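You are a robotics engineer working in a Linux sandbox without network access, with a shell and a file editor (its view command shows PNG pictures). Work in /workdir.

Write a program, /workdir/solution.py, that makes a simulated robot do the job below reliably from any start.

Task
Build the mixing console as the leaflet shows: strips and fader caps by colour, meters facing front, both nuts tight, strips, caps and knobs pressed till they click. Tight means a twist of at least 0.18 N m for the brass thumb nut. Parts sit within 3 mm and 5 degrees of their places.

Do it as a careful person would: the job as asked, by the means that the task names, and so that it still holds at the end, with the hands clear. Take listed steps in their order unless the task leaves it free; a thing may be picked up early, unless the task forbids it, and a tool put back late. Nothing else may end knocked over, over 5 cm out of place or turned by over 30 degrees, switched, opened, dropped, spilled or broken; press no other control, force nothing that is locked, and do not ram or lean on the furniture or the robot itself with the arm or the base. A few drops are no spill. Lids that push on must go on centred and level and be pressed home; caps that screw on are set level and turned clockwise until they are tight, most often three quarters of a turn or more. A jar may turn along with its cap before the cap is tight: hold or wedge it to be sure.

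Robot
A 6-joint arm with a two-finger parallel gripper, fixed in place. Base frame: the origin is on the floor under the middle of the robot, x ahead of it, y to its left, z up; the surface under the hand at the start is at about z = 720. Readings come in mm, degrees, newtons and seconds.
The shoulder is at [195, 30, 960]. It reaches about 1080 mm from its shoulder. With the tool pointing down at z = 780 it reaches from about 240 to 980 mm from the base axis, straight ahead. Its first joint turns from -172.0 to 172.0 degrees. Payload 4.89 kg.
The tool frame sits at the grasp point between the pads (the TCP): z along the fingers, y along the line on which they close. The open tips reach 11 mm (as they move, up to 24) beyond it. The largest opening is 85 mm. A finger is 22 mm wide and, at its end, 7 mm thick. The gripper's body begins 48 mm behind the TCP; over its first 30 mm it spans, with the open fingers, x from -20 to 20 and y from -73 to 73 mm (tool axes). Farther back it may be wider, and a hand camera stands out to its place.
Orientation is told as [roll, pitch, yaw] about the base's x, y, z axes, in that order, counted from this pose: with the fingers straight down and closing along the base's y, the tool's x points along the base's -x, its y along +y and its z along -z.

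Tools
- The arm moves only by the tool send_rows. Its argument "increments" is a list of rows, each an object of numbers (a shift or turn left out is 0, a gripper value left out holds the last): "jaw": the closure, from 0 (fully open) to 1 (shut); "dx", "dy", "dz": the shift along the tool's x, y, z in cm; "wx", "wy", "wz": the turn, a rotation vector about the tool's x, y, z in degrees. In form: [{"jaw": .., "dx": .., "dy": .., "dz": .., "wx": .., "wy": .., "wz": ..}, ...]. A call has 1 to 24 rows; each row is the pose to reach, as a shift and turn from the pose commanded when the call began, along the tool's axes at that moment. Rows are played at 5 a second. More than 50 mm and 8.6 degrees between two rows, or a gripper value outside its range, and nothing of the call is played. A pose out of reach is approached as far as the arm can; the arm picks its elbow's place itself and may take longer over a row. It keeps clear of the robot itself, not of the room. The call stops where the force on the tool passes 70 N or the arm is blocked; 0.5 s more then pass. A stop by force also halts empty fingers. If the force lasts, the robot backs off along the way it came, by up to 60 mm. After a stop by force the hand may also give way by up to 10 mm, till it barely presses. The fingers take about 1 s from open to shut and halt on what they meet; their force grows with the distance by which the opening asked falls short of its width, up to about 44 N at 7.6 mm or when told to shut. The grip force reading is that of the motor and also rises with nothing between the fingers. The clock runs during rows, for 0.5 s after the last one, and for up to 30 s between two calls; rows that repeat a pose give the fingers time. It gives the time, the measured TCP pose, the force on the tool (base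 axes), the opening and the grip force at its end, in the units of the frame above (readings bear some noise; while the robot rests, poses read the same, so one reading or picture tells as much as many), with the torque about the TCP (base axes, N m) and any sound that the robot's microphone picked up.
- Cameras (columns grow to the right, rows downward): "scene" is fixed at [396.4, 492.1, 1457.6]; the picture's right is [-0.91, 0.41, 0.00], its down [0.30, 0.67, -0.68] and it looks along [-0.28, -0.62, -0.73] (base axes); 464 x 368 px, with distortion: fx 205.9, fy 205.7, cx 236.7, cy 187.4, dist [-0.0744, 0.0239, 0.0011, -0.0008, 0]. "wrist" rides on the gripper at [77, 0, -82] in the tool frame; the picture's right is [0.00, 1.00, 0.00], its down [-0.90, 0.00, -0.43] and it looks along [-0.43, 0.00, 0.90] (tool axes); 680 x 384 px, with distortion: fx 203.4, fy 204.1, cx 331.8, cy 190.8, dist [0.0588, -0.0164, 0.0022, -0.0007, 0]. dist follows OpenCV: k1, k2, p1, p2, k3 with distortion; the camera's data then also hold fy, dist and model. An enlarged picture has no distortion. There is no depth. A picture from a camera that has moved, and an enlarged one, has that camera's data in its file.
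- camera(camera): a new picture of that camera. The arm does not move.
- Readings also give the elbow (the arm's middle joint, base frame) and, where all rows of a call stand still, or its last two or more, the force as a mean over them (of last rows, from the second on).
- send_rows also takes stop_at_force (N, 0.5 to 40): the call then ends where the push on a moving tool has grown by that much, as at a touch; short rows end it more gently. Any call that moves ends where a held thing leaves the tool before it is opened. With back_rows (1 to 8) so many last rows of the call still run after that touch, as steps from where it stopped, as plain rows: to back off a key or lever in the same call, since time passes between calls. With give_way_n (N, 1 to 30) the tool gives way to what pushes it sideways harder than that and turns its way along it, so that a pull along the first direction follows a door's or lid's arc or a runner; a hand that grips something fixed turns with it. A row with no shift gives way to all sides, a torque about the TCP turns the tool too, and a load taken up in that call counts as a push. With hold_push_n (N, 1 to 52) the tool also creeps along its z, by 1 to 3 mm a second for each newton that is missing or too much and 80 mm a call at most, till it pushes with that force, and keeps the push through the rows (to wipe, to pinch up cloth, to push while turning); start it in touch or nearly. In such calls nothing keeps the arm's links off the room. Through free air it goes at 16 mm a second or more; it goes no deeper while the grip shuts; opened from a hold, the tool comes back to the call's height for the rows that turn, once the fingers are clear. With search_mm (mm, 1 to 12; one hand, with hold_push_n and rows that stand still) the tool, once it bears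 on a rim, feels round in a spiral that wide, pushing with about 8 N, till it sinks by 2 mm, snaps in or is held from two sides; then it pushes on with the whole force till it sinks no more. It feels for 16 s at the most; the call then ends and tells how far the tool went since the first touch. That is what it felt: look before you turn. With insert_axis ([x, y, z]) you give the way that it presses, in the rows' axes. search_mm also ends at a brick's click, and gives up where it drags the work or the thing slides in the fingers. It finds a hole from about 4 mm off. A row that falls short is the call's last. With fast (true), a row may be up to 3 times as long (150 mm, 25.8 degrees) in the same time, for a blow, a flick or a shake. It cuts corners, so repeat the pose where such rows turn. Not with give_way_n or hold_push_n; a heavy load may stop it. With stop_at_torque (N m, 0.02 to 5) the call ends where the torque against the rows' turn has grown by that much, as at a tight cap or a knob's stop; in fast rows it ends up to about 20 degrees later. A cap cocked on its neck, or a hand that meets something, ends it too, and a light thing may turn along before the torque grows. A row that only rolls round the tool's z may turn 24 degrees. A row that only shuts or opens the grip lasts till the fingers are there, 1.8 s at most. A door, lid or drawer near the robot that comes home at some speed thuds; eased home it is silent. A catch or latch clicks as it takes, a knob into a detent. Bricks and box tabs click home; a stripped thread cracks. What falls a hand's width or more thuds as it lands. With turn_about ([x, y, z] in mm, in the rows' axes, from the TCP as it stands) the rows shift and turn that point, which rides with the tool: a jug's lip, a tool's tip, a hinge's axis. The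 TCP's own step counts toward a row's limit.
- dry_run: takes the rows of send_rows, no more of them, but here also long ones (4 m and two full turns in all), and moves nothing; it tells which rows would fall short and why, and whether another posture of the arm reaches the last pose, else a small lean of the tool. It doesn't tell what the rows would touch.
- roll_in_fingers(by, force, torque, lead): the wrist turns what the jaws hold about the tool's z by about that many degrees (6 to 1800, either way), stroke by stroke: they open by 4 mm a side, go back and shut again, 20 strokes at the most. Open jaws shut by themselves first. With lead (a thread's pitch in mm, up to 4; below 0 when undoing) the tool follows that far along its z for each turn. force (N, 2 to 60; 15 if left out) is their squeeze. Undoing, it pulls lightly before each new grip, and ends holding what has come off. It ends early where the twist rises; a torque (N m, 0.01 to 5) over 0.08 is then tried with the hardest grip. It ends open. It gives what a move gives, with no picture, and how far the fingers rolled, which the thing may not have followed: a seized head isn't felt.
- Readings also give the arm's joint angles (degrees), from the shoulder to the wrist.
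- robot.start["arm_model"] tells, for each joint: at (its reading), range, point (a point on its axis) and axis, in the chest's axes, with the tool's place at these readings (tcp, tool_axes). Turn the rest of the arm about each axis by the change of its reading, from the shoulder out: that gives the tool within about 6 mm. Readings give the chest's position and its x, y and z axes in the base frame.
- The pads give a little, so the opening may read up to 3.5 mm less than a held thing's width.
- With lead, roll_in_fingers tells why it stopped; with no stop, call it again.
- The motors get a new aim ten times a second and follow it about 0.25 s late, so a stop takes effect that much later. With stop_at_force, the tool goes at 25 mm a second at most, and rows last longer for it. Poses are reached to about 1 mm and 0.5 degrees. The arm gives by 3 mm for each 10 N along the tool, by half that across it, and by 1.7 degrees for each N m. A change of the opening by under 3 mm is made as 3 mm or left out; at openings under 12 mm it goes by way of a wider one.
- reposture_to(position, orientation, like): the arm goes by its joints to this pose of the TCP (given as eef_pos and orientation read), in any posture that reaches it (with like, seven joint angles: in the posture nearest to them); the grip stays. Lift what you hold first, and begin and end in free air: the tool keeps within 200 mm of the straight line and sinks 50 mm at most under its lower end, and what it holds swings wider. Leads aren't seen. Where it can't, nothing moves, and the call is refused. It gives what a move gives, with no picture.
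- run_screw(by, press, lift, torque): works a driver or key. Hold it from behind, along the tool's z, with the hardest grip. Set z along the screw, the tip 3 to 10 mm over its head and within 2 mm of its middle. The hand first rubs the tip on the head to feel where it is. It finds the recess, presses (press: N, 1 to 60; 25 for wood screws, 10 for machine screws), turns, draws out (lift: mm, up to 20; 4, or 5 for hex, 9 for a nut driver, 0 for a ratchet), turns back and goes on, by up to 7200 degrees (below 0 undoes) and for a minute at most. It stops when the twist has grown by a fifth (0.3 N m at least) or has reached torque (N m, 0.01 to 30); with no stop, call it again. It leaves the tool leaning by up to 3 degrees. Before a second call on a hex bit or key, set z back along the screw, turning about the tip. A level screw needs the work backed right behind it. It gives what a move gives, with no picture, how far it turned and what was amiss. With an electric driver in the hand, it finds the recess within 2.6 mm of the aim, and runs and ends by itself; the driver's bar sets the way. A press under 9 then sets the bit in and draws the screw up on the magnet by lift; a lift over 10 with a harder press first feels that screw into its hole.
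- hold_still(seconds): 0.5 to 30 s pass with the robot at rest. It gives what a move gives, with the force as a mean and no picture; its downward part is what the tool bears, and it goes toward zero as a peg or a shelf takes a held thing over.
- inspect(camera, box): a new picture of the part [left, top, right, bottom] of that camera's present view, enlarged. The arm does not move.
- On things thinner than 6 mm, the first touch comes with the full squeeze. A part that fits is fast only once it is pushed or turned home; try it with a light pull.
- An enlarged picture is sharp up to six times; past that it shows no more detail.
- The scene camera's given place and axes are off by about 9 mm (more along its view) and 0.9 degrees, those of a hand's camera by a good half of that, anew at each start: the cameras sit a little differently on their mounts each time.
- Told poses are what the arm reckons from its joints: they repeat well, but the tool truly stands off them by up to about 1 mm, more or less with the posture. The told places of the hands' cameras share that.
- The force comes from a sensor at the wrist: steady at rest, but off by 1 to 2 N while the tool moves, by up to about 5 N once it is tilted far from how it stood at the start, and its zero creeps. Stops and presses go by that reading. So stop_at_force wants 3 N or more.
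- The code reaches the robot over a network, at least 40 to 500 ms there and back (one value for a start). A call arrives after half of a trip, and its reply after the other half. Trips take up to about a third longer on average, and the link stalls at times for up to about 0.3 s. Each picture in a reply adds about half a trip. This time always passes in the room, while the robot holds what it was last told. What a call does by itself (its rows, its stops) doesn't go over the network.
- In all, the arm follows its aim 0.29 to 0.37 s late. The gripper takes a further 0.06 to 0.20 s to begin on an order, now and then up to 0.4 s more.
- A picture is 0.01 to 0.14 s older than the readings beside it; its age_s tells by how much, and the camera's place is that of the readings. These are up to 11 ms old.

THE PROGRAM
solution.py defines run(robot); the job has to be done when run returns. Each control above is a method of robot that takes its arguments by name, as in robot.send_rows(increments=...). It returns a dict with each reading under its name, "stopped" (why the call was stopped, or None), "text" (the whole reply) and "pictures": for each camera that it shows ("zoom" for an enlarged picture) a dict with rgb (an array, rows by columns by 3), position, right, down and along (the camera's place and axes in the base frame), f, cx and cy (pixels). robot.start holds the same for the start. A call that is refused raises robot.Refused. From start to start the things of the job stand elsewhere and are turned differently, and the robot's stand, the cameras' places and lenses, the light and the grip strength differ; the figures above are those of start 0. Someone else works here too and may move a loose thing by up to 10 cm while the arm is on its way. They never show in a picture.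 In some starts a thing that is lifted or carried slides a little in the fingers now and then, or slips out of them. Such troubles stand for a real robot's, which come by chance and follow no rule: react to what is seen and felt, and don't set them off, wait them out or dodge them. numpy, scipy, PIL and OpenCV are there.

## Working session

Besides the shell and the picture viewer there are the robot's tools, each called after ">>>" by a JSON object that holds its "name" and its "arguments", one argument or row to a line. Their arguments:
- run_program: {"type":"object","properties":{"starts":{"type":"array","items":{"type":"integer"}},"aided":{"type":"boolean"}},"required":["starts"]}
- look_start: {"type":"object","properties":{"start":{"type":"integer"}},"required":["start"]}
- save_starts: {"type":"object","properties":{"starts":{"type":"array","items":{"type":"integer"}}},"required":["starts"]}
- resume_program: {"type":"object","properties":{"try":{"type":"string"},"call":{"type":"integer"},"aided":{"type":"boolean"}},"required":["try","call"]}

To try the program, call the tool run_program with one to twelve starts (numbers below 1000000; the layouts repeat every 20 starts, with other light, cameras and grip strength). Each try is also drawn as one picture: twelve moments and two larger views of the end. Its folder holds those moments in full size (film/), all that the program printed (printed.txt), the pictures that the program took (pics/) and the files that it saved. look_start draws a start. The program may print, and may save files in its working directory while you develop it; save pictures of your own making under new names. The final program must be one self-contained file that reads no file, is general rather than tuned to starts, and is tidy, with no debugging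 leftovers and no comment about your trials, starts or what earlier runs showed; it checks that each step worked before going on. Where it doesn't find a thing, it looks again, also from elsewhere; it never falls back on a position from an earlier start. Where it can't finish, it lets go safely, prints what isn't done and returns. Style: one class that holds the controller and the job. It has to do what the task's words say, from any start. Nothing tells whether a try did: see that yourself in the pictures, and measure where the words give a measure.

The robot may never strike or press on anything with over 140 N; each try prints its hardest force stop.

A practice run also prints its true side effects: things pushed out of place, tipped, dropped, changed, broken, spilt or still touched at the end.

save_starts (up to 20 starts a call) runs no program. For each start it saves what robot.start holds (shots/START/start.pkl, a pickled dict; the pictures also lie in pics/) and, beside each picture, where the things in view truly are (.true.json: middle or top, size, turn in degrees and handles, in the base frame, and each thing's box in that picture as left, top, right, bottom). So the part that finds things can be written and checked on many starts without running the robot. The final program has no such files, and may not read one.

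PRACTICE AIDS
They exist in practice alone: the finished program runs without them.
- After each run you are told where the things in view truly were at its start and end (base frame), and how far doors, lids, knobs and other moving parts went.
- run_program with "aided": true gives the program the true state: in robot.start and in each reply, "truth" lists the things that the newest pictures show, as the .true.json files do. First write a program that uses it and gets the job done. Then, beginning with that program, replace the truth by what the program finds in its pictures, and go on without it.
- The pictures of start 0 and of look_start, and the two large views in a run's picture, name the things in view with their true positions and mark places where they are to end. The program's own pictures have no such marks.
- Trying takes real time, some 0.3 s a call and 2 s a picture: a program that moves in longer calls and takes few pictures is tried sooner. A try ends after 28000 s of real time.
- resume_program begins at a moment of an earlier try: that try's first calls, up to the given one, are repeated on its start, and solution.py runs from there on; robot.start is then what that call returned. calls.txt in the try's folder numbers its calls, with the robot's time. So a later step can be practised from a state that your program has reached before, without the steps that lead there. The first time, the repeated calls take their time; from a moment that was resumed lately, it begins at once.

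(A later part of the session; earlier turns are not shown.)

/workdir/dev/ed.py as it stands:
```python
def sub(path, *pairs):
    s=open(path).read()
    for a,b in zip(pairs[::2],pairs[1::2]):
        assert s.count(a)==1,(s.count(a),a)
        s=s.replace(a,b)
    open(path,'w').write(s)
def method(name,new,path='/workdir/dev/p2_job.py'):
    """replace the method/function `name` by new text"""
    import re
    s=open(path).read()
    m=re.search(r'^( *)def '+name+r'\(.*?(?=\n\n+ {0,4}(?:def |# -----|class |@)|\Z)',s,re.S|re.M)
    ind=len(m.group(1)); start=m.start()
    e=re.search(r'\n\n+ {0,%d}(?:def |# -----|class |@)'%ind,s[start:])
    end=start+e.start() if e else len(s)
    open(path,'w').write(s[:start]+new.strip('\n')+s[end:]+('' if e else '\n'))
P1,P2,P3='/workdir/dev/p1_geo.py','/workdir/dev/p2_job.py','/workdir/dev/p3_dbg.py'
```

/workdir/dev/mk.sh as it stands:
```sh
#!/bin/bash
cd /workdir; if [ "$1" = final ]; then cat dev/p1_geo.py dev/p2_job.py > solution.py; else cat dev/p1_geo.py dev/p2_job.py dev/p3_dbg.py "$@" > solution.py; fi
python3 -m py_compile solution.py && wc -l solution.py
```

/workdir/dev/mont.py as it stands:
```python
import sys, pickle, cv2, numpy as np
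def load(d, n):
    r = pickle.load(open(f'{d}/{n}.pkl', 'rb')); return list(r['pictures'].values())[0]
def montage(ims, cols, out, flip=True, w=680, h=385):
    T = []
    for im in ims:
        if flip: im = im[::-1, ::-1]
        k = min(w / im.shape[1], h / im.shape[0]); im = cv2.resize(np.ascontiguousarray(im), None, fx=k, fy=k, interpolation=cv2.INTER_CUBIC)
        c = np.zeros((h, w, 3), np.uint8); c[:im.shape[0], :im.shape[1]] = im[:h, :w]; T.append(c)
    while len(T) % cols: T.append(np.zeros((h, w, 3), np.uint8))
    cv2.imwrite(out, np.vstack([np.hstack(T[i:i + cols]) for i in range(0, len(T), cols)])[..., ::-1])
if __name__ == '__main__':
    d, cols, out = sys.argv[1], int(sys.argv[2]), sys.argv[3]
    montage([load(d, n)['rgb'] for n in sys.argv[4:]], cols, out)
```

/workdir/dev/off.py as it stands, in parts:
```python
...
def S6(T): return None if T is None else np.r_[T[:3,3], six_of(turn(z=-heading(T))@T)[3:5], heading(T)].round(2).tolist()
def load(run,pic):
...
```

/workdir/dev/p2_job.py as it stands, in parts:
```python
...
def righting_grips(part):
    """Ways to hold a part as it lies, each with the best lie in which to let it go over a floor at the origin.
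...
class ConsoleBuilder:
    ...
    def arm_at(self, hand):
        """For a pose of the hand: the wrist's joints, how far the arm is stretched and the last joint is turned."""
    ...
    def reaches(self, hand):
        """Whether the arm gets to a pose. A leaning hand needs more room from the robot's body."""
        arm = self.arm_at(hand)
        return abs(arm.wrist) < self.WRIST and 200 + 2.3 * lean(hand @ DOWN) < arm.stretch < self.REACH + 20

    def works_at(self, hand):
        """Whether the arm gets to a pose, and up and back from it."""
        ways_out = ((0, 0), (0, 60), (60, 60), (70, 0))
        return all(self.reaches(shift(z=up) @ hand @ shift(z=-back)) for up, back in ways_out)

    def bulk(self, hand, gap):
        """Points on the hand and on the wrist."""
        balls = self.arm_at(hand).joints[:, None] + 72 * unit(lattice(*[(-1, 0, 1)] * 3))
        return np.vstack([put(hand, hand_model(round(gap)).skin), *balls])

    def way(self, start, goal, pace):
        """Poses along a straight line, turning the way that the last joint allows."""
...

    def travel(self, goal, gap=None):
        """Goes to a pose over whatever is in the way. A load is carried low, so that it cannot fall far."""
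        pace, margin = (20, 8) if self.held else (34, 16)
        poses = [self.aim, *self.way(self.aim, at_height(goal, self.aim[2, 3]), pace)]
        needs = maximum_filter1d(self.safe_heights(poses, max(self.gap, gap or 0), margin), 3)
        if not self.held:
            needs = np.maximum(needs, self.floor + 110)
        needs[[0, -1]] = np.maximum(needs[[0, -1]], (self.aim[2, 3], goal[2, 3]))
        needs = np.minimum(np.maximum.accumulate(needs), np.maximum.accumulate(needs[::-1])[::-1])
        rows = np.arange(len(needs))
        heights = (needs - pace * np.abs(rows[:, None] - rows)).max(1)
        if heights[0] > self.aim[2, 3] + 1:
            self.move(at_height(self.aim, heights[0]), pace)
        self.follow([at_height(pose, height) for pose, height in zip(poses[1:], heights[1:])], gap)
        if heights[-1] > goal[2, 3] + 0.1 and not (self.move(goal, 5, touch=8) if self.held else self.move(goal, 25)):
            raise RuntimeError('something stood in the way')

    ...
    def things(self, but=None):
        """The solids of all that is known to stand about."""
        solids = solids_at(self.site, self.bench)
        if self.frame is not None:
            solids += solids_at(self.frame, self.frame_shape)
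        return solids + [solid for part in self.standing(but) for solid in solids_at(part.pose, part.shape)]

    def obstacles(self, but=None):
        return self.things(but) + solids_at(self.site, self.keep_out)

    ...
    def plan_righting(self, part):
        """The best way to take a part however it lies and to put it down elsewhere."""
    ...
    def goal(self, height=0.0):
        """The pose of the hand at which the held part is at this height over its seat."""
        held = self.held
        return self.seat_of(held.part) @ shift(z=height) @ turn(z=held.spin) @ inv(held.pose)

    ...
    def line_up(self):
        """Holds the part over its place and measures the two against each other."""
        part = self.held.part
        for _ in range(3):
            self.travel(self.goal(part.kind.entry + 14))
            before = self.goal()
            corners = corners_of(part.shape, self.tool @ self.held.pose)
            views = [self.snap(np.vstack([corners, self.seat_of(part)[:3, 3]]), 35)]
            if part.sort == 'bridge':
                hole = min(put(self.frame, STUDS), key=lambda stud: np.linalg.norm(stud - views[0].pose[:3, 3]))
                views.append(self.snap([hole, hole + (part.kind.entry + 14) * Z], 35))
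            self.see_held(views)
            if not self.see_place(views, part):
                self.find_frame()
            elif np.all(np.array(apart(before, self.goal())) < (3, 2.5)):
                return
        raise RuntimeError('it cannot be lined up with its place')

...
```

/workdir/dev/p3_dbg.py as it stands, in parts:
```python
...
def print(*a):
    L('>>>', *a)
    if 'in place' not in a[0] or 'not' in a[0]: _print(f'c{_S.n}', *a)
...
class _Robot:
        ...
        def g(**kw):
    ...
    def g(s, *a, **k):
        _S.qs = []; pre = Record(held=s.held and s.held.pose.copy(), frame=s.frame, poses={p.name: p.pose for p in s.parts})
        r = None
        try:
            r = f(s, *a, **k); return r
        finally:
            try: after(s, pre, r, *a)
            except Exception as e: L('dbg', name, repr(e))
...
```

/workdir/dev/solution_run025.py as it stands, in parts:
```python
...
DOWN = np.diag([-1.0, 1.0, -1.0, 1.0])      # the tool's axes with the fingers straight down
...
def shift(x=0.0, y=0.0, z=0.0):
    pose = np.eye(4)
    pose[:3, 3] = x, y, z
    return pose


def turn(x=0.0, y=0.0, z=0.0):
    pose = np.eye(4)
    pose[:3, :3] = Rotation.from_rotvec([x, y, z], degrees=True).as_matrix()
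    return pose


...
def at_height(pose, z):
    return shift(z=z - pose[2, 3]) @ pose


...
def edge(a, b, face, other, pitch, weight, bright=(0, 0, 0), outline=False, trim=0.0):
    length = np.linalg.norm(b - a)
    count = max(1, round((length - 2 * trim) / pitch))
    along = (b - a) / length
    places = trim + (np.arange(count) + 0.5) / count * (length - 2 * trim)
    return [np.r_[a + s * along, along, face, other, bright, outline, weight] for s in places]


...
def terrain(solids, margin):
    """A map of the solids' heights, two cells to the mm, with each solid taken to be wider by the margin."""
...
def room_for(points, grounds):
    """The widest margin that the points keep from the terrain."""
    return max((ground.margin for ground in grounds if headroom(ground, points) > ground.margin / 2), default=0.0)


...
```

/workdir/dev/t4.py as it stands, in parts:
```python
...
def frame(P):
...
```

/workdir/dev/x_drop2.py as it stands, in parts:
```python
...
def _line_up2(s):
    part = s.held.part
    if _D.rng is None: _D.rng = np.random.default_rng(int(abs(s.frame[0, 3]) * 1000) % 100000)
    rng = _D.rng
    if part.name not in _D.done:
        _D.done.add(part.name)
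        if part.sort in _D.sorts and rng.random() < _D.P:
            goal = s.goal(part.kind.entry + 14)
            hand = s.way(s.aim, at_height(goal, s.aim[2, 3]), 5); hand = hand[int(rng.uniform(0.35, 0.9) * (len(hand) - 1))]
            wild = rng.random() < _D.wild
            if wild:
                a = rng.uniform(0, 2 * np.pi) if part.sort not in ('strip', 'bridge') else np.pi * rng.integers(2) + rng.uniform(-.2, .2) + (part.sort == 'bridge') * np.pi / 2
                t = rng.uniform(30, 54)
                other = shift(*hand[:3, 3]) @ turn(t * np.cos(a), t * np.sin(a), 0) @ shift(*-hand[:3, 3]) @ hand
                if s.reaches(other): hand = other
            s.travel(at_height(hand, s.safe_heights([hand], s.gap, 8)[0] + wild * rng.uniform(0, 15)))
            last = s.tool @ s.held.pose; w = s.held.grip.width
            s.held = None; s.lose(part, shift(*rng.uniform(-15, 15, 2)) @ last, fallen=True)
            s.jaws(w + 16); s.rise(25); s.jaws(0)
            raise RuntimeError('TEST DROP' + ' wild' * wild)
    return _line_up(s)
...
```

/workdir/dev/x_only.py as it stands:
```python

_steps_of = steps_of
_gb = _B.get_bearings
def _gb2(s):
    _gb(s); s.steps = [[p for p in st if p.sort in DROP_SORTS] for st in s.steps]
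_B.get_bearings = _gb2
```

```bash
cd /workdir; ls runs/026_start58/v*.pkl | sed -n 20,24p; grep -n "c7[5-7]\]" runs/026_start58/log.txt | cut -c1-150 | head; cat > /tmp/t58.py <<'E'
import sys; sys.path.insert(0,'/workdir/dev')
from off import *
import collections
b,v=load('026_start58',27)
p=b.P['meter bridge']; p.pose=shift(829.55,-336,772.2)@turn(y=119.7)
grounds=[terrain(b.obstacles(p),m) for m in (0.4,1.2,2.5)]
g2=[terrain(b.things(p),m) for m in (0.4,)]
c=collections.Counter()
for grip in sorted(righting_grips(p),key=lambda g:g.cost):
    hand=p.pose@grip.pose
    r=bool(room_for(b.bulk(hand,grip.width),grounds[:1])); r2=bool(room_for(b.bulk(hand,grip.width),g2)); w=b.works_at(hand); re=b.reaches(hand)
    k=(grip.width,'room',r,r2,'works',w,re)
    if r and k not in c: print(k,S6(hand@DOWN),b.arm_at(hand).stretch,b.arm_at(hand).wrist,grip.cost)
    c[k]+=1
for k in sorted(c): print(k,c[k])
try: print(b.plan_righting(p))
except RuntimeError as e: print(e)
E
python3 /tmp/t58.py
```

```text
runs/026_start58/v020.pkl
runs/026_start58/v021.pkl
runs/026_start58/v022.pkl
runs/026_start58/v023.pkl
runs/026_start58/v024.pkl
132:[ 136.4 c75]    inspect pic 41 [148, 0, 519, 210]
133:[ 140.3 c76]    send_rows  [788.7, -343.4, 941.0] [0.1, -19.9, 102.9] F [-0.1, -0.2, 0.6] g 85.3 
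134:[ 140.3 c77]    inspect pic 42 [97, 0, 438, 193]
135:[ 140.3 c77] LOOK meter bridge [ 847. -336.  762.] 15 [(0.65, np.float64(0.68), [829.61, -336.0, 772.18, 0.15, 120.0, 0.32], 120), (0.65, np.float
136:[ 140.3 c77] dbg plan_righting TypeError('cannot unpack non-iterable NoneType object')
137:[ 140.3 c77] >>> meter bridge: the fingers cannot get at it
(5.2, 'room', True, True, 'works', False, np.False_) [840.15, -429.27, 785.54, 30.59, -22.66, 83.27] 951.3429012705641 122.63784823280749 120.15918892864435
(5.2, 'room', False, False, 'works', False, np.False_) 1100
(5.2, 'room', False, False, 'works', False, np.True_) 84
(5.2, 'room', False, False, 'works', True, np.True_) 934
(5.2, 'room', False, True, 'works', False, np.False_) 10378
(5.2, 'room', False, True, 'works', False, np.True_) 1542
(5.2, 'room', False, True, 'works', True, np.True_) 2188
(5.2, 'room', True, True, 'works', False, np.False_) 558
(30, 'room', False, False, 'works', False, np.False_) 421
(30, 'room', False, False, 'works', False, np.True_) 770
(30, 'room', False, False, 'works', True, np.True_) 29749
(38, 'room', False, False, 'works', False, np.False_) 539
(38, 'room', False, False, 'works', False, np.True_) 730
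(38, 'room', False, False, 'works', True, np.True_) 25601
(41.3, 'room', False, False, 'works', False, np.False_) 1705
(41.3, 'room', False, False, 'works', False, np.True_) 2
(41.3, 'room', False, False, 'works', True, np.True_) 1720
(41.3, 'room', False, True, 'works', False, np.False_) 32939
(41.3, 'room', False, True, 'works', False, np.True_) 3550
(41.3, 'room', False, True, 'works', True, np.True_) 5584
the fingers cannot get at it
```

```bash
cd /workdir; python3 - <<'E'
import json,glob
seen={}
for f in sorted(glob.glob('shots/*/pics/*.true.json')+glob.glob('shots/*/*.true.json')+glob.glob('start0/pics/*.true.json')):
    d=json.load(open(f)); th=d if isinstance(d,list) else d.get('things',[])
    fr=[o for o in th if o['name']=='console frame']
    for o in th:
        if not any(k in o['name'] for k in ('strip','cap','knob','nut','bridge')): seen.setdefault(o['name'],[]).append((f,o))
for k,v in seen.items(): print(k,len(v),v[0][0],{a:b for a,b in v[0][1].items()})
E
grep -h "TRUE" runs/02[346]*/log.txt | grep -v -E "strip|cap|knob|nut|bridge|frame" | cut -c16-150 | sort | uniq | head -20
```

```text
polishing cloth 2 shots/9/pics/000_scene.true.json {'name': 'polishing cloth', 'centre': [334.0, -872.0, 740.0], 'corners': [[407.0, -822.0, 721.0], [245.0, -781.0, 721.0], [242.0, -860.0, 729.0], [417.0, -933.0, 722.0]], 'top_z': 789.0, 'own_corners': [[362.0, -888.0, 724.0], [417.0, -933.0, 722.0], [332.0, -826.0, 721.0], [245.0, -781.0, 721.0]], 'lies_open': 0.22, 'box': [305, 208, 346, 254]}
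```

```bash
cd /workdir; python3 dev/off.py raw 026_start58 33 34 35 36 40 42
```

```text
(no output)
```

View /tmp/a.png

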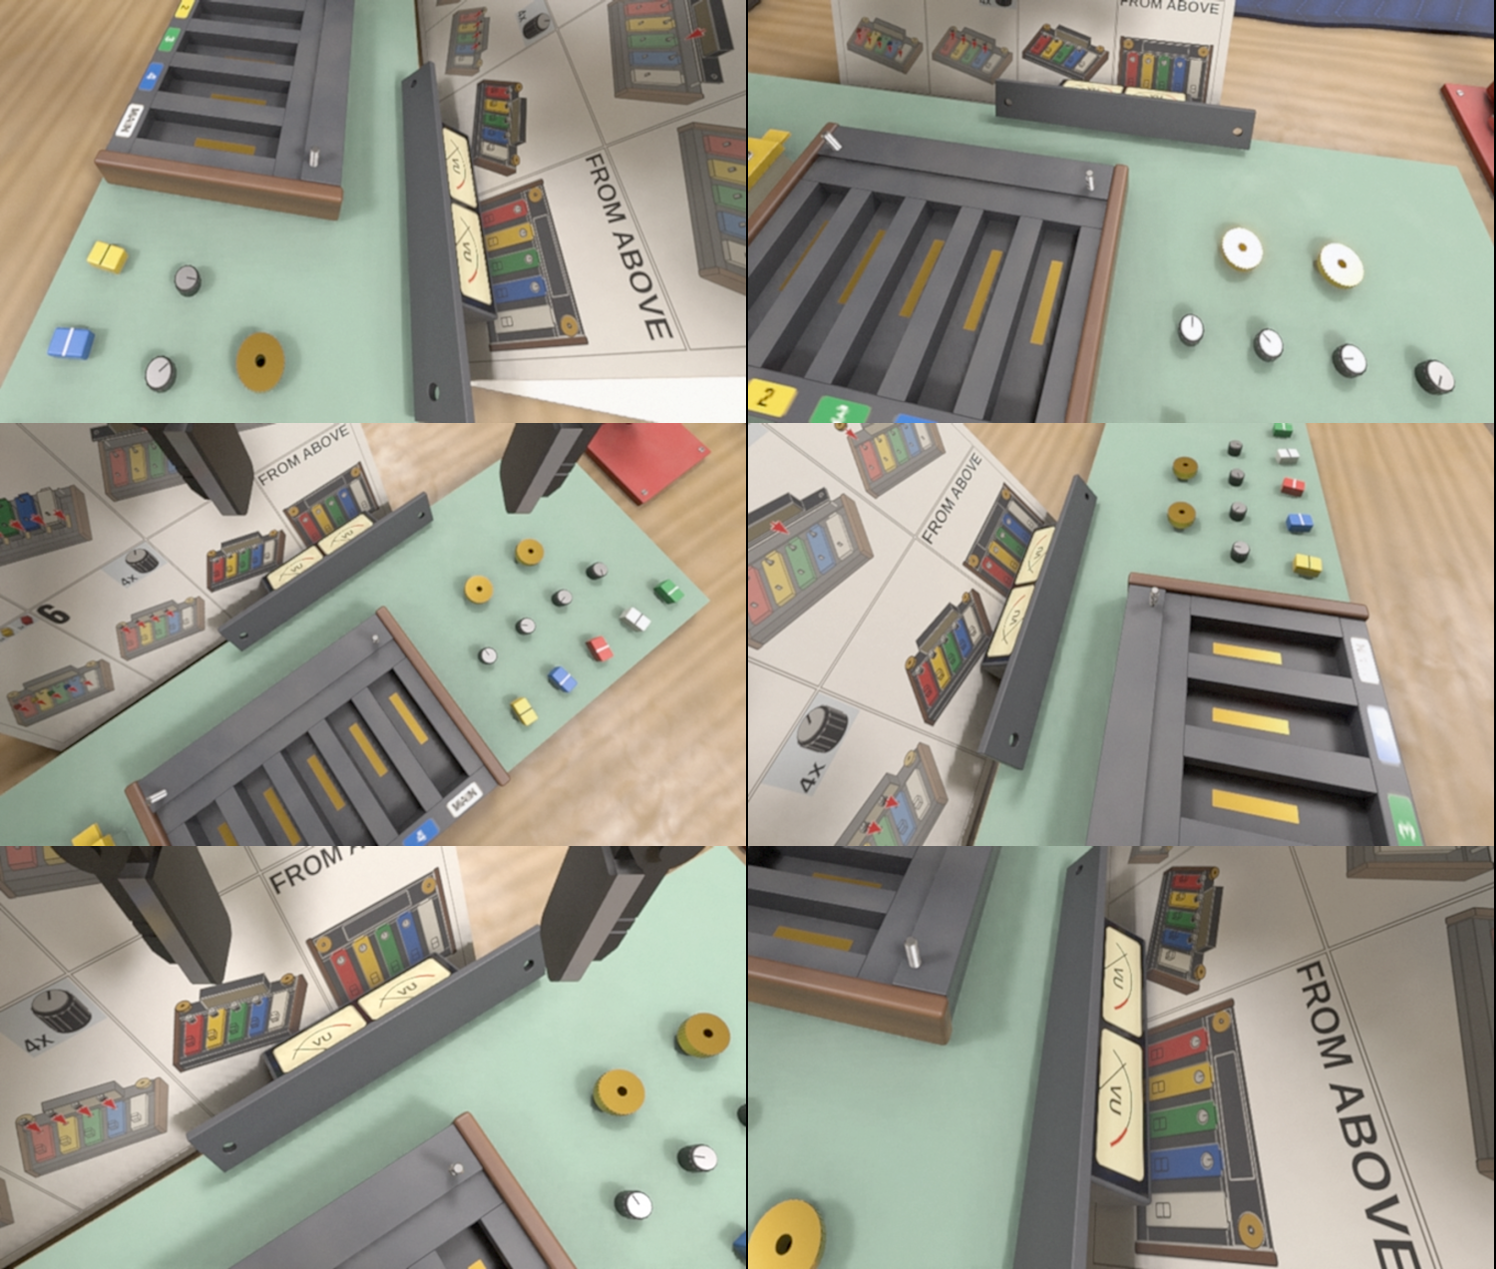

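```bash
cd /workdir; python3 - <<'E'
import sys; sys.path.insert(0,'dev')
from ed import *
sub(P2,"""    def travel(self, goal, gap=None):
        \"\"\"Goes to a pose over whatever is in the way. A load is carried low, so that it cannot fall far.\"\"\"
        pace, margin = (20, 8) if self.held else (34, 16)
        poses = [self.aim, *self.way(self.aim, at_height(goal, self.aim[2, 3]), pace)]
""","""    def travel(self, goal, gap=None, via=()):
        \"\"\"Goes to a pose over whatever is in the way. A load is carried low, so that it cannot fall far.\"\"\"
        pace, margin = (20, 8) if self.held else (34, 16)
        poses = [self.aim]
        for stop in (*via, goal):
            poses += self.way(poses[-1], at_height(stop, self.aim[2, 3]), pace)
""","""        \"\"\"Holds the part over its place and measures the two against each other.\"\"\"
        part = self.held.part
        for _ in range(3):
            self.travel(self.goal(part.kind.entry + 14))
""","""        \"\"\"Holds the part over its place and measures the two against each other.

        The bridge comes in from the side, along its seat, and not over the frame's back edge.
        \"\"\"
        part, left = self.held.part, self.frame[:3, 1]
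        for _ in range(3):
            hover = self.goal(part.kind.entry + 14)
            beside = shift(*left * (left @ (self.aim - hover)[:3, 3])) @ hover
            self.travel(hover, via=[beside] * (part.sort == 'bridge'))
""")
s=open('dev/x_drop2.py').read()
s=s.replace("hand = s.way(s.aim, at_height(goal, s.aim[2, 3]), 5); hand = hand[int(rng.uniform(0.35, 0.9) * (len(hand) - 1))]",
"left = s.frame[:3, 1]; bes = at_height(shift(*left * (left @ (s.aim - goal)[:3, 3])) @ goal, s.aim[2, 3]); hand = s.way(s.aim, bes, 5) + s.way(bes, at_height(goal, s.aim[2, 3]), 5); hand = hand[int(rng.uniform(0.1, 1) * (len(hand) - 1))]")
open('dev/x_drop2.py','w').write(s)
E
printf "\nDROP_P, DROP_WILD, DROP_SORTS = 1.0, 0.0, ['bridge']\n" > /tmp/cfg.py; dev/mk.sh /tmp/cfg.py dev/x_drop2.py dev/x_only.py
```

```text
1755 solution.py
```

>>> {"name": "run_program", "arguments": {
  "starts": [58,75,76,77,78,79,80,81],
  "aided": true
}}

```text
start 58: the program ran to its end; ended at 305 s after 135 calls; force stops 0; side effects: none; picture: runs/027_start58/film.png
truly, at the start (base frame, mm): meter bridge middle [797.0, -508.0, 769.0], turned -90.0 degrees; red channel strip middle [687.0, 65.0, 770.0], turned -90.0 degrees; yellow channel strip middle [699.0, -35.0, 770.0], turned -90.0 degrees; green channel strip middle [687.0, 165.0, 770.0], turned -90.0 degrees; blue channel strip middle [699.0, 15.0, 770.0], turned -90.0 degrees; white main strip middle [687.0, 115.0, 769.0], turned -90.0 degrees; brass thumb nut middle [732.0, -445.0, 755.0], turned -90.0 degrees; brass thumb nut middle [732.0, -515.0, 755.0], turned -90.0 degrees; red fader cap middle [615.0, -505.0, 754.0], turned -102.0 degrees; yellow fader cap middle [615.0, -405.0, 754.0],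 turned -96.0 degrees; green fader cap middle [615.0, -605.0, 754.0], turned -90.0 degrees; blue fader cap middle [615.0, -455.0, 754.0], turned -84.0 degrees; white fader cap middle [615.0, -555.0, 754.0], turned -78.0 degrees; gain knob middle [675.0, -410.0, 755.0], turned -90.0 degrees; gain knob middle [675.0, -460.0, 755.0], turned -40.0 degrees; gain knob middle [675.0, -510.0, 755.0], turned 10.0 degrees
truly, at the end (base frame, mm): meter bridge middle [747.0, -220.0, 807.0], turned -90.0 degrees; red channel strip middle [687.0, 65.0, 770.0], turned -90.0 degrees; yellow channel strip middle [699.0, -35.0, 770.0], turned -90.0 degrees; green channel strip middle [687.0, 165.0, 770.0], turned -90.0 degrees; blue channel strip middle [699.0, 15.0, 770.0], turned -90.0 degrees; white main strip middle [687.0, 115.0, 769.0], turned -90.0 degrees; brass thumb nut middle [732.0, -445.0, 755.0], turned -92.0 degrees; brass thumb nut middle [732.0, -515.0, 755.0], turned -90.0 degrees; red fader cap middle [615.0, -505.0, 754.0], turned -102.0 degrees; yellow fader cap middle [615.0, -405.0, 754.0], turned -96.0 degrees; green fader cap middle [615.0, -605.0, 754.0], turned -90.0 degrees; blue fader cap middle [615.0, -455.0, 754.0], turned -84.0 degrees; white fader cap middle [615.0, -555.0, 754.0], turned -78.0 degrees; gain knob middle [675.0, -410.0, 755.0], turned -90.0 degrees; gain knob middle [675.0, -460.0, 755.0], turned -40.0 degrees; gain knob middle [675.0, -510.0, 755.0], turned 10.0 degrees
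c49 meter bridge: TEST DROP
c135 not done: red strip, yellow strip, green strip, blue strip, white strip, left nut, right nut, red fader cap, yellow fader cap, green fader cap, blue fader cap, white fader cap, knob of the red strip, knob of the yellow strip, knob of the green strip, knob of the blue strip
clock 304.6 calls 135 cpu 172 real 634

start 75: the program ran to its end; ended at 323 s after 149 calls; force stops 0; side effects: none; picture: runs/027_start75/film.png
truly, at the start (base frame, mm): meter bridge middle [697.0, -558.0, 769.0], turned -90.0 degrees; red channel strip middle [587.0, 15.0, 770.0], turned -90.0 degrees; yellow channel strip middle [599.0, -85.0, 770.0], turned -90.0 degrees; green channel strip middle [587.0, 115.0, 770.0], turned -90.0 degrees; blue channel strip middle [599.0, -35.0, 770.0], turned -90.0 degrees; white main strip middle [587.0, 65.0, 769.0], turned -90.0 degrees; brass thumb nut middle [632.0, -495.0, 755.0], turned -90.0 degrees; brass thumb nut middle [632.0, -565.0, 755.0], turned -90.0 degrees; red fader cap middle [515.0, -555.0, 754.0], turned -102.0 degrees; yellow fader cap middle [515.0, -455.0, 754.0], turned -96.0 degrees; green fader cap middle [515.0, -655.0, 754.0], turned -90.0 degrees; blue fader cap middle [515.0, -505.0, 754.0], turned -84.0 degrees; white fader cap middle [515.0, -605.0, 754.0], turned -78.0 degrees; gain knob middle [575.0, -460.0, 755.0], turned -90.0 degrees; gain knob middle [575.0, -510.0, 755.0], turned -40.0 degrees; gain knob middle [575.0, -560.0, 755.0], turned 10.0 degrees
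truly, at the end (base frame, mm): meter bridge middle [647.0, -270.0, 807.0], turned -90.0 degrees; red channel strip middle [587.0, 15.0, 770.0], turned -90.0 degrees; yellow channel strip middle [599.0, -85.0, 770.0], turned -90.0 degrees; green channel strip middle [587.0, 115.0, 770.0], turned -90.0 degrees; blue channel strip middle [599.0, -35.0, 770.0], turned -90.0 degrees; white main strip middle [587.0, 65.0, 769.0], turned -90.0 degrees; brass thumb nut middle [632.0, -495.0, 755.0], turned -90.0 degrees; brass thumb nut middle [628.0, -561.0, 755.0], turned -91.0 degrees; red fader cap middle [515.0, -555.0, 754.0], turned -102.0 degrees; yellow fader cap middle [515.0, -455.0, 754.0], turned -96.0 degrees; green fader cap middle [515.0, -655.0, 754.0], turned -90.0 degrees; blue fader cap middle [515.0, -505.0, 754.0], turned -84.0 degrees; white fader cap middle [515.0, -605.0, 754.0], turned -78.0 degrees; gain knob middle [575.0, -460.0, 755.0], turned -90.0 degrees; gain knob middle [575.0, -510.0, 755.0], turned -40.0 degrees; gain knob middle [575.0, -560.0, 755.0], turned 10.0 degrees
c61 meter bridge: TEST DROP
c149 not done: red strip, yellow strip, green strip, blue strip, white strip, left nut, right nut, red fader cap, yellow fader cap, green fader cap, blue fader cap, white fader cap, knob of the red strip, knob of the yellow strip, knob of the green strip, knob of the blue strip
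clock 323.4 calls 149 cpu 134 real 582

start 76: the program ran to its end; ended at 302 s after 134 calls; force stops 0; side effects: none; picture: runs/027_start76/film.png
truly, at the start (base frame, mm): meter bridge middle [747.0, -508.0, 769.0], turned -90.0 degrees; red channel strip middle [637.0, 65.0, 770.0], turned -90.0 degrees; yellow channel strip middle [649.0, -35.0, 770.0], turned -90.0 degrees; green channel strip middle [637.0, 165.0, 770.0], turned -90.0 degrees; blue channel strip middle [649.0, 15.0, 770.0], turned -90.0 degrees; white main strip middle [637.0, 115.0, 769.0], turned -90.0 degrees; brass thumb nut middle [682.0, -445.0, 755.0], turned -90.0 degrees; brass thumb nut middle [682.0, -515.0, 755.0], turned -90.0 degrees; red fader cap middle [565.0, -505.0, 754.0], turned -102.0 degrees; yellow fader cap middle [565.0, -405.0, 754.0], turned -96.0 degrees; green fader cap middle [565.0, -605.0, 754.0], turned -90.0 degrees; blue fader cap middle [565.0, -455.0, 754.0], turned -84.0 degrees; white fader cap middle [565.0, -555.0, 754.0], turned -78.0 degrees; gain knob middle [625.0, -410.0, 755.0], turned -90.0 degrees; gain knob middle [625.0, -460.0, 755.0], turned -40.0 degrees; gain knob middle [625.0, -510.0, 755.0], turned 10.0 degrees
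truly, at the end (base frame, mm): meter bridge middle [696.0, -220.0, 807.0], turned -90.0 degrees; red channel strip middle [637.0, 65.0, 770.0], turned -90.0 degrees; yellow channel strip middle [649.0, -35.0, 770.0], turned -90.0 degrees; green channel strip middle [637.0, 165.0, 770.0], turned -90.0 degrees; blue channel strip middle [649.0, 15.0, 770.0], turned -90.0 degrees; white main strip middle [637.0, 115.0, 769.0], turned -90.0 degrees; brass thumb nut middle [682.0, -445.0, 755.0], turned -90.0 degrees; brass thumb nut middle [682.0, -515.0, 755.0], turned -89.0 degrees; red fader cap middle [565.0, -505.0, 754.0], turned -102.0 degrees; yellow fader cap middle [565.0, -405.0, 754.0], turned -96.0 degrees; green fader cap middle [565.0, -605.0, 754.0], turned -90.0 degrees; blue fader cap middle [565.0, -455.0, 754.0], turned -84.0 degrees; white fader cap middle [565.0, -555.0, 754.0], turned -78.0 degrees; gain knob middle [625.0, -410.0, 755.0], turned -90.0 degrees; gain knob middle [625.0, -460.0, 755.0], turned -40.0 degrees; gain knob middle [625.0, -510.0, 755.0], turned 10.0 degrees
c50 meter bridge: TEST DROP
c134 not done: red strip, yellow strip, green strip, blue strip, white strip, left nut, right nut, red fader cap, yellow fader cap, green fader cap, blue fader cap, white fader cap, knob of the red strip, knob of the yellow strip, knob of the green strip, knob of the blue strip
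clock 301.8 calls 134 cpu 124 real 546

start 77: the program ran to its end; ended at 432 s after 172 calls; force stops 0; side effects: none; picture: runs/027_start77/film.png
truly, at the start (base frame, mm): meter bridge middle [747.0, -458.0, 769.0], turned -90.0 degrees; red channel strip middle [637.0, 115.0, 770.0], turned -90.0 degrees; yellow channel strip middle [649.0, 15.0, 770.0], turned -90.0 degrees; green channel strip middle [637.0, 215.0, 770.0], turned -90.0 degrees; blue channel strip middle [649.0, 65.0, 770.0], turned -90.0 degrees; white main strip middle [637.0, 165.0, 769.0], turned -90.0 degrees; brass thumb nut middle [682.0, -395.0, 755.0], turned -90.0 degrees; brass thumb nut middle [682.0, -465.0, 755.0], turned -90.0 degrees; red fader cap middle [565.0, -455.0, 754.0], turned -102.0 degrees; yellow fader cap middle [565.0, -355.0, 754.0], turned -96.0 degrees; green fader cap middle [565.0, -555.0, 754.0], turned -90.0 degrees; blue fader cap middle [565.0, -405.0, 754.0], turned -84.0 degrees; white fader cap middle [565.0, -505.0, 754.0], turned -78.0 degrees; gain knob middle [625.0, -360.0, 755.0], turned -90.0 degrees; gain knob middle [625.0, -410.0, 755.0], turned -40.0 degrees; gain knob middle [625.0, -460.0, 755.0], turned 10.0 degrees
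truly, at the end (base frame, mm): meter bridge middle [697.0, -170.0, 807.0], turned -90.0 degrees; red channel strip middle [637.0, 115.0, 770.0], turned -90.0 degrees; yellow channel strip middle [649.0, 15.0, 770.0], turned -90.0 degrees; green channel strip middle [637.0, 215.0, 770.0], turned -90.0 degrees; blue channel strip middle [649.0, 65.0, 770.0], turned -90.0 degrees; white main strip middle [637.0, 165.0, 769.0], turned -90.0 degrees; brass thumb nut middle [682.0, -395.0, 755.0], turned -90.0 degrees; brass thumb nut middle [682.0, -465.0, 755.0], turned -90.0 degrees; red fader cap middle [565.0, -455.0, 754.0], turned -102.0 degrees; yellow fader cap middle [565.0, -355.0, 754.0], turned -96.0 degrees; green fader cap middle [565.0, -555.0, 754.0], turned -90.0 degrees; blue fader cap middle [565.0, -405.0, 754.0], turned -84.0 degrees; white fader cap middle [565.0, -505.0, 754.0], turned -78.0 degrees; gain knob middle [625.0, -360.0, 755.0], turned -90.0 degrees; gain knob middle [625.0, -410.0, 755.0], turned -40.0 degrees; gain knob middle [625.0, -460.0, 755.0], turned 10.0 degrees
c50 meter bridge: TEST DROP
c172 not done: red strip, yellow strip, green strip, blue strip, white strip, left nut, right nut, red fader cap, yellow fader cap, green fader cap, blue fader cap, white fader cap, knob of the red strip, knob of the yellow strip, knob of the green strip, knob of the blue strip
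clock 432.4 calls 172 cpu 189 real 693

start 78: the program ran to its end; ended at 251 s after 103 calls; force stops 0; side effects: none; picture: runs/027_start78/film.png
truly, at the start (base frame, mm): meter bridge middle [797.0, -508.0, 769.0], turned -90.0 degrees; red channel strip middle [687.0, 65.0, 770.0], turned -90.0 degrees; yellow channel strip middle [699.0, -35.0, 770.0], turned -90.0 degrees; green channel strip middle [687.0, 165.0, 770.0], turned -90.0 degrees; blue channel strip middle [699.0, 15.0, 770.0], turned -90.0 degrees; white main strip middle [687.0, 115.0, 769.0], turned -90.0 degrees; brass thumb nut middle [732.0, -445.0, 755.0], turned -90.0 degrees; brass thumb nut middle [732.0, -515.0, 755.0], turned -90.0 degrees; red fader cap middle [615.0, -505.0, 754.0], turned -102.0 degrees; yellow fader cap middle [615.0, -405.0, 754.0], turned -96.0 degrees; green fader cap middle [615.0, -605.0, 754.0], turned -90.0 degrees; blue fader cap middle [615.0, -455.0, 754.0], turned -84.0 degrees; white fader cap middle [615.0, -555.0, 754.0], turned -78.0 degrees; gain knob middle [675.0, -410.0, 755.0], turned -90.0 degrees; gain knob middle [675.0, -460.0, 755.0], turned -40.0 degrees; gain knob middle [675.0, -510.0, 755.0], turned 10.0 degrees
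truly, at the end (base frame, mm): meter bridge middle [746.0, -221.0, 807.0], turned -90.0 degrees; red channel strip middle [687.0, 65.0, 770.0], turned -90.0 degrees; yellow channel strip middle [699.0, -35.0, 770.0], turned -90.0 degrees; green channel strip middle [687.0, 165.0, 770.0], turned -90.0 degrees; blue channel strip middle [699.0, 15.0, 770.0], turned -90.0 degrees; white main strip middle [687.0, 115.0, 769.0], turned -90.0 degrees; brass thumb nut middle [732.0, -445.0, 755.0], turned -90.0 degrees; brass thumb nut middle [732.0, -515.0, 755.0], turned -90.0 degrees; red fader cap middle [615.0, -505.0, 754.0], turned -102.0 degrees; yellow fader cap middle [615.0, -405.0, 754.0], turned -96.0 degrees; green fader cap middle [615.0, -605.0, 754.0], turned -90.0 degrees; blue fader cap middle [615.0, -455.0, 754.0], turned -84.0 degrees; white fader cap middle [615.0, -555.0, 754.0], turned -78.0 degrees; gain knob middle [675.0, -410.0, 755.0], turned -90.0 degrees; gain knob middle [675.0, -460.0, 755.0], turned -40.0 degrees; gain knob middle [675.0, -510.0, 755.0], turned 10.0 degrees
c49 meter bridge: TEST DROP
c103 not done: red strip, yellow strip, green strip, blue strip, white strip, left nut, right nut, red fader cap, yellow fader cap, green fader cap, blue fader cap, white fader cap, knob of the red strip, knob of the yellow strip, knob of the green strip, knob of the blue strip
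clock 251.0 calls 103 cpu 164 real 624

start 79: the program ran to its end; ended at 331 s after 143 calls; force stops 0; side effects: none; picture: runs/027_start79/film.png
truly, at the start (base frame, mm): meter bridge middle [747.0, -558.0, 769.0], turned -90.0 degrees; red channel strip middle [637.0, 15.0, 770.0], turned -90.0 degrees; yellow channel strip middle [649.0, -85.0, 770.0], turned -90.0 degrees; green channel strip middle [637.0, 115.0, 770.0], turned -90.0 degrees; blue channel strip middle [649.0, -35.0, 770.0], turned -90.0 degrees; white main strip middle [637.0, 65.0, 769.0], turned -90.0 degrees; brass thumb nut middle [682.0, -495.0, 755.0], turned -90.0 degrees; brass thumb nut middle [682.0, -565.0, 755.0], turned -90.0 degrees; red fader cap middle [565.0, -555.0, 754.0], turned -102.0 degrees; yellow fader cap middle [565.0, -455.0, 754.0], turned -96.0 degrees; green fader cap middle [565.0, -655.0, 754.0], turned -90.0 degrees; blue fader cap middle [565.0, -505.0, 754.0], turned -84.0 degrees; white fader cap middle [565.0, -605.0, 754.0], turned -78.0 degrees; gain knob middle [625.0, -460.0, 755.0], turned -90.0 degrees; gain knob middle [625.0, -510.0, 755.0], turned -40.0 degrees; gain knob middle [625.0, -560.0, 755.0], turned 10.0 degrees
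truly, at the end (base frame, mm): meter bridge middle [697.0, -270.0, 807.0], turned -90.0 degrees; red channel strip middle [637.0, 15.0, 770.0], turned -90.0 degrees; yellow channel strip middle [649.0, -85.0, 770.0], turned -90.0 degrees; green channel strip middle [637.0, 115.0, 770.0], turned -90.0 degrees; blue channel strip middle [649.0, -35.0, 770.0], turned -90.0 degrees; white main strip middle [637.0, 65.0, 769.0], turned -90.0 degrees; brass thumb nut middle [682.0, -495.0, 755.0], turned -90.0 degrees; brass thumb nut middle [680.0, -564.0, 755.0], turned -85.0 degrees; red fader cap middle [565.0, -555.0, 754.0], turned -102.0 degrees; yellow fader cap middle [565.0, -455.0, 754.0], turned -96.0 degrees; green fader cap middle [565.0, -655.0, 754.0], turned -90.0 degrees; blue fader cap middle [565.0, -505.0, 754.0], turned -84.0 degrees; white fader cap middle [565.0, -605.0, 754.0], turned -78.0 degrees; gain knob middle [625.0, -460.0, 755.0], turned -90.0 degrees; gain knob middle [625.0, -510.0, 755.0], turned -40.0 degrees; gain knob middle [625.0, -560.0, 755.0], turned 10.0 degrees
c49 meter bridge: TEST DROP
c143 not done: red strip, yellow strip, green strip, blue strip, white strip, left nut, right nut, red fader cap, yellow fader cap, green fader cap, blue fader cap, white fader cap, knob of the red strip, knob of the yellow strip, knob of the green strip, knob of the blue strip
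clock 330.7 calls 143 cpu 167 real 652

start 80: the program ran to its end; ended at 363 s after 159 calls; force stops 0; side effects: none; picture: runs/027_start80/film.png
truly, at the start (base frame, mm): meter bridge middle [747.0, -458.0, 769.0], turned -90.0 degrees; red channel strip middle [637.0, 115.0, 770.0], turned -90.0 degrees; yellow channel strip middle [649.0, 15.0, 770.0], turned -90.0 degrees; green channel strip middle [637.0, 215.0, 770.0], turned -90.0 degrees; blue channel strip middle [649.0, 65.0, 770.0], turned -90.0 degrees; white main strip middle [637.0, 165.0, 769.0], turned -90.0 degrees; brass thumb nut middle [682.0, -395.0, 755.0], turned -90.0 degrees; brass thumb nut middle [682.0, -465.0, 755.0], turned -90.0 degrees; red fader cap middle [565.0, -455.0, 754.0], turned -102.0 degrees; yellow fader cap middle [565.0, -355.0, 754.0], turned -96.0 degrees; green fader cap middle [565.0, -555.0, 754.0], turned -90.0 degrees; blue fader cap middle [565.0, -405.0, 754.0], turned -84.0 degrees; white fader cap middle [565.0, -505.0, 754.0], turned -78.0 degrees; gain knob middle [625.0, -360.0, 755.0], turned -90.0 degrees; gain knob middle [625.0, -410.0, 755.0], turned -40.0 degrees; gain knob middle [625.0, -460.0, 755.0], turned 10.0 degrees
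truly, at the end (base frame, mm): meter bridge middle [697.0, -170.0, 807.0], turned -90.0 degrees; red channel strip middle [637.0, 115.0, 770.0], turned -90.0 degrees; yellow channel strip middle [649.0, 15.0, 770.0], turned -90.0 degrees; green channel strip middle [637.0, 215.0, 770.0], turned -90.0 degrees; blue channel strip middle [649.0, 65.0, 770.0], turned -90.0 degrees; white main strip middle [637.0, 165.0, 769.0], turned -90.0 degrees; brass thumb nut middle [682.0, -395.0, 755.0], turned -90.0 degrees; brass thumb nut middle [682.0, -465.0, 755.0], turned -90.0 degrees; red fader cap middle [565.0, -455.0, 754.0], turned -102.0 degrees; yellow fader cap middle [565.0, -355.0, 754.0], turned -96.0 degrees; green fader cap middle [565.0, -555.0, 754.0], turned -90.0 degrees; blue fader cap middle [565.0, -405.0, 754.0], turned -84.0 degrees; white fader cap middle [565.0, -505.0, 754.0], turned -78.0 degrees; gain knob middle [625.0, -360.0, 755.0], turned -90.0 degrees; gain knob middle [625.0, -410.0, 755.0], turned -40.0 degrees; gain knob middle [625.0, -460.0, 755.0], turned 10.0 degrees
c50 meter bridge: TEST DROP
c159 not done: red strip, yellow strip, green strip, blue strip, white strip, left nut, right nut, red fader cap, yellow fader cap, green fader cap, blue fader cap, white fader cap, knob of the red strip, knob of the yellow strip, knob of the green strip, knob of the blue strip
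clock 362.4 calls 159 cpu 109 real 544

start 81: the program ran to its end; ended at 403 s after 170 calls; force stops 0; side effects: none; picture: runs/027_start81/film.png
truly, at the start (base frame, mm): meter bridge middle [697.0, -558.0, 769.0], turned -90.0 degrees; red channel strip middle [587.0, 15.0, 770.0], turned -90.0 degrees; yellow channel strip middle [599.0, -85.0, 770.0], turned -90.0 degrees; green channel strip middle [587.0, 115.0, 770.0], turned -90.0 degrees; blue channel strip middle [599.0, -35.0, 770.0], turned -90.0 degrees; white main strip middle [587.0, 65.0, 769.0], turned -90.0 degrees; brass thumb nut middle [632.0, -495.0, 755.0], turned -90.0 degrees; brass thumb nut middle [632.0, -565.0, 755.0], turned -90.0 degrees; red fader cap middle [515.0, -555.0, 754.0], turned -102.0 degrees; yellow fader cap middle [515.0, -455.0, 754.0], turned -96.0 degrees; green fader cap middle [515.0, -655.0, 754.0], turned -90.0 degrees; blue fader cap middle [515.0, -505.0, 754.0], turned -84.0 degrees; white fader cap middle [515.0, -605.0, 754.0], turned -78.0 degrees; gain knob middle [575.0, -460.0, 755.0], turned -90.0 degrees; gain knob middle [575.0, -510.0, 755.0], turned -40.0 degrees; gain knob middle [575.0, -560.0, 755.0], turned 10.0 degrees
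truly, at the end (base frame, mm): meter bridge middle [646.0, -270.0, 807.0], turned -90.0 degrees; red channel strip middle [587.0, 15.0, 770.0], turned -90.0 degrees; yellow channel strip middle [599.0, -85.0, 770.0], turned -90.0 degrees; green channel strip middle [587.0, 115.0, 770.0], turned -90.0 degrees; blue channel strip middle [599.0, -35.0, 770.0], turned -90.0 degrees; white main strip middle [587.0, 65.0, 769.0], turned -90.0 degrees; brass thumb nut middle [629.0, -491.0, 755.0], turned -86.0 degrees; brass thumb nut middle [632.0, -565.0, 755.0], turned -90.0 degrees; red fader cap middle [515.0, -555.0, 754.0], turned -102.0 degrees; yellow fader cap middle [515.0, -455.0, 754.0], turned -96.0 degrees; green fader cap middle [515.0, -655.0, 754.0], turned -90.0 degrees; blue fader cap middle [515.0, -505.0, 754.0], turned -84.0 degrees; white fader cap middle [515.0, -605.0, 754.0], turned -78.0 degrees; gain knob middle [575.0, -460.0, 755.0], turned -90.0 degrees; gain knob middle [575.0, -510.0, 755.0], turned -40.0 degrees; gain knob middle [575.0, -560.0, 755.0], turned 10.0 degrees
c50 meter bridge: TEST DROP
c122 meter bridge: it slipped out of the fingers
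c170 not done: red strip, yellow strip, green strip, blue strip, white strip, left nut, right nut, red fader cap, yellow fader cap, green fader cap, blue fader cap, white fader cap, knob of the red strip, knob of the yellow strip, knob of the green strip, knob of the blue strip
clock 403.1 calls 170 cpu 193 real 707
```

```bash
cd /workdir; dev/mk.sh
```

```text
1721 solution.py
```

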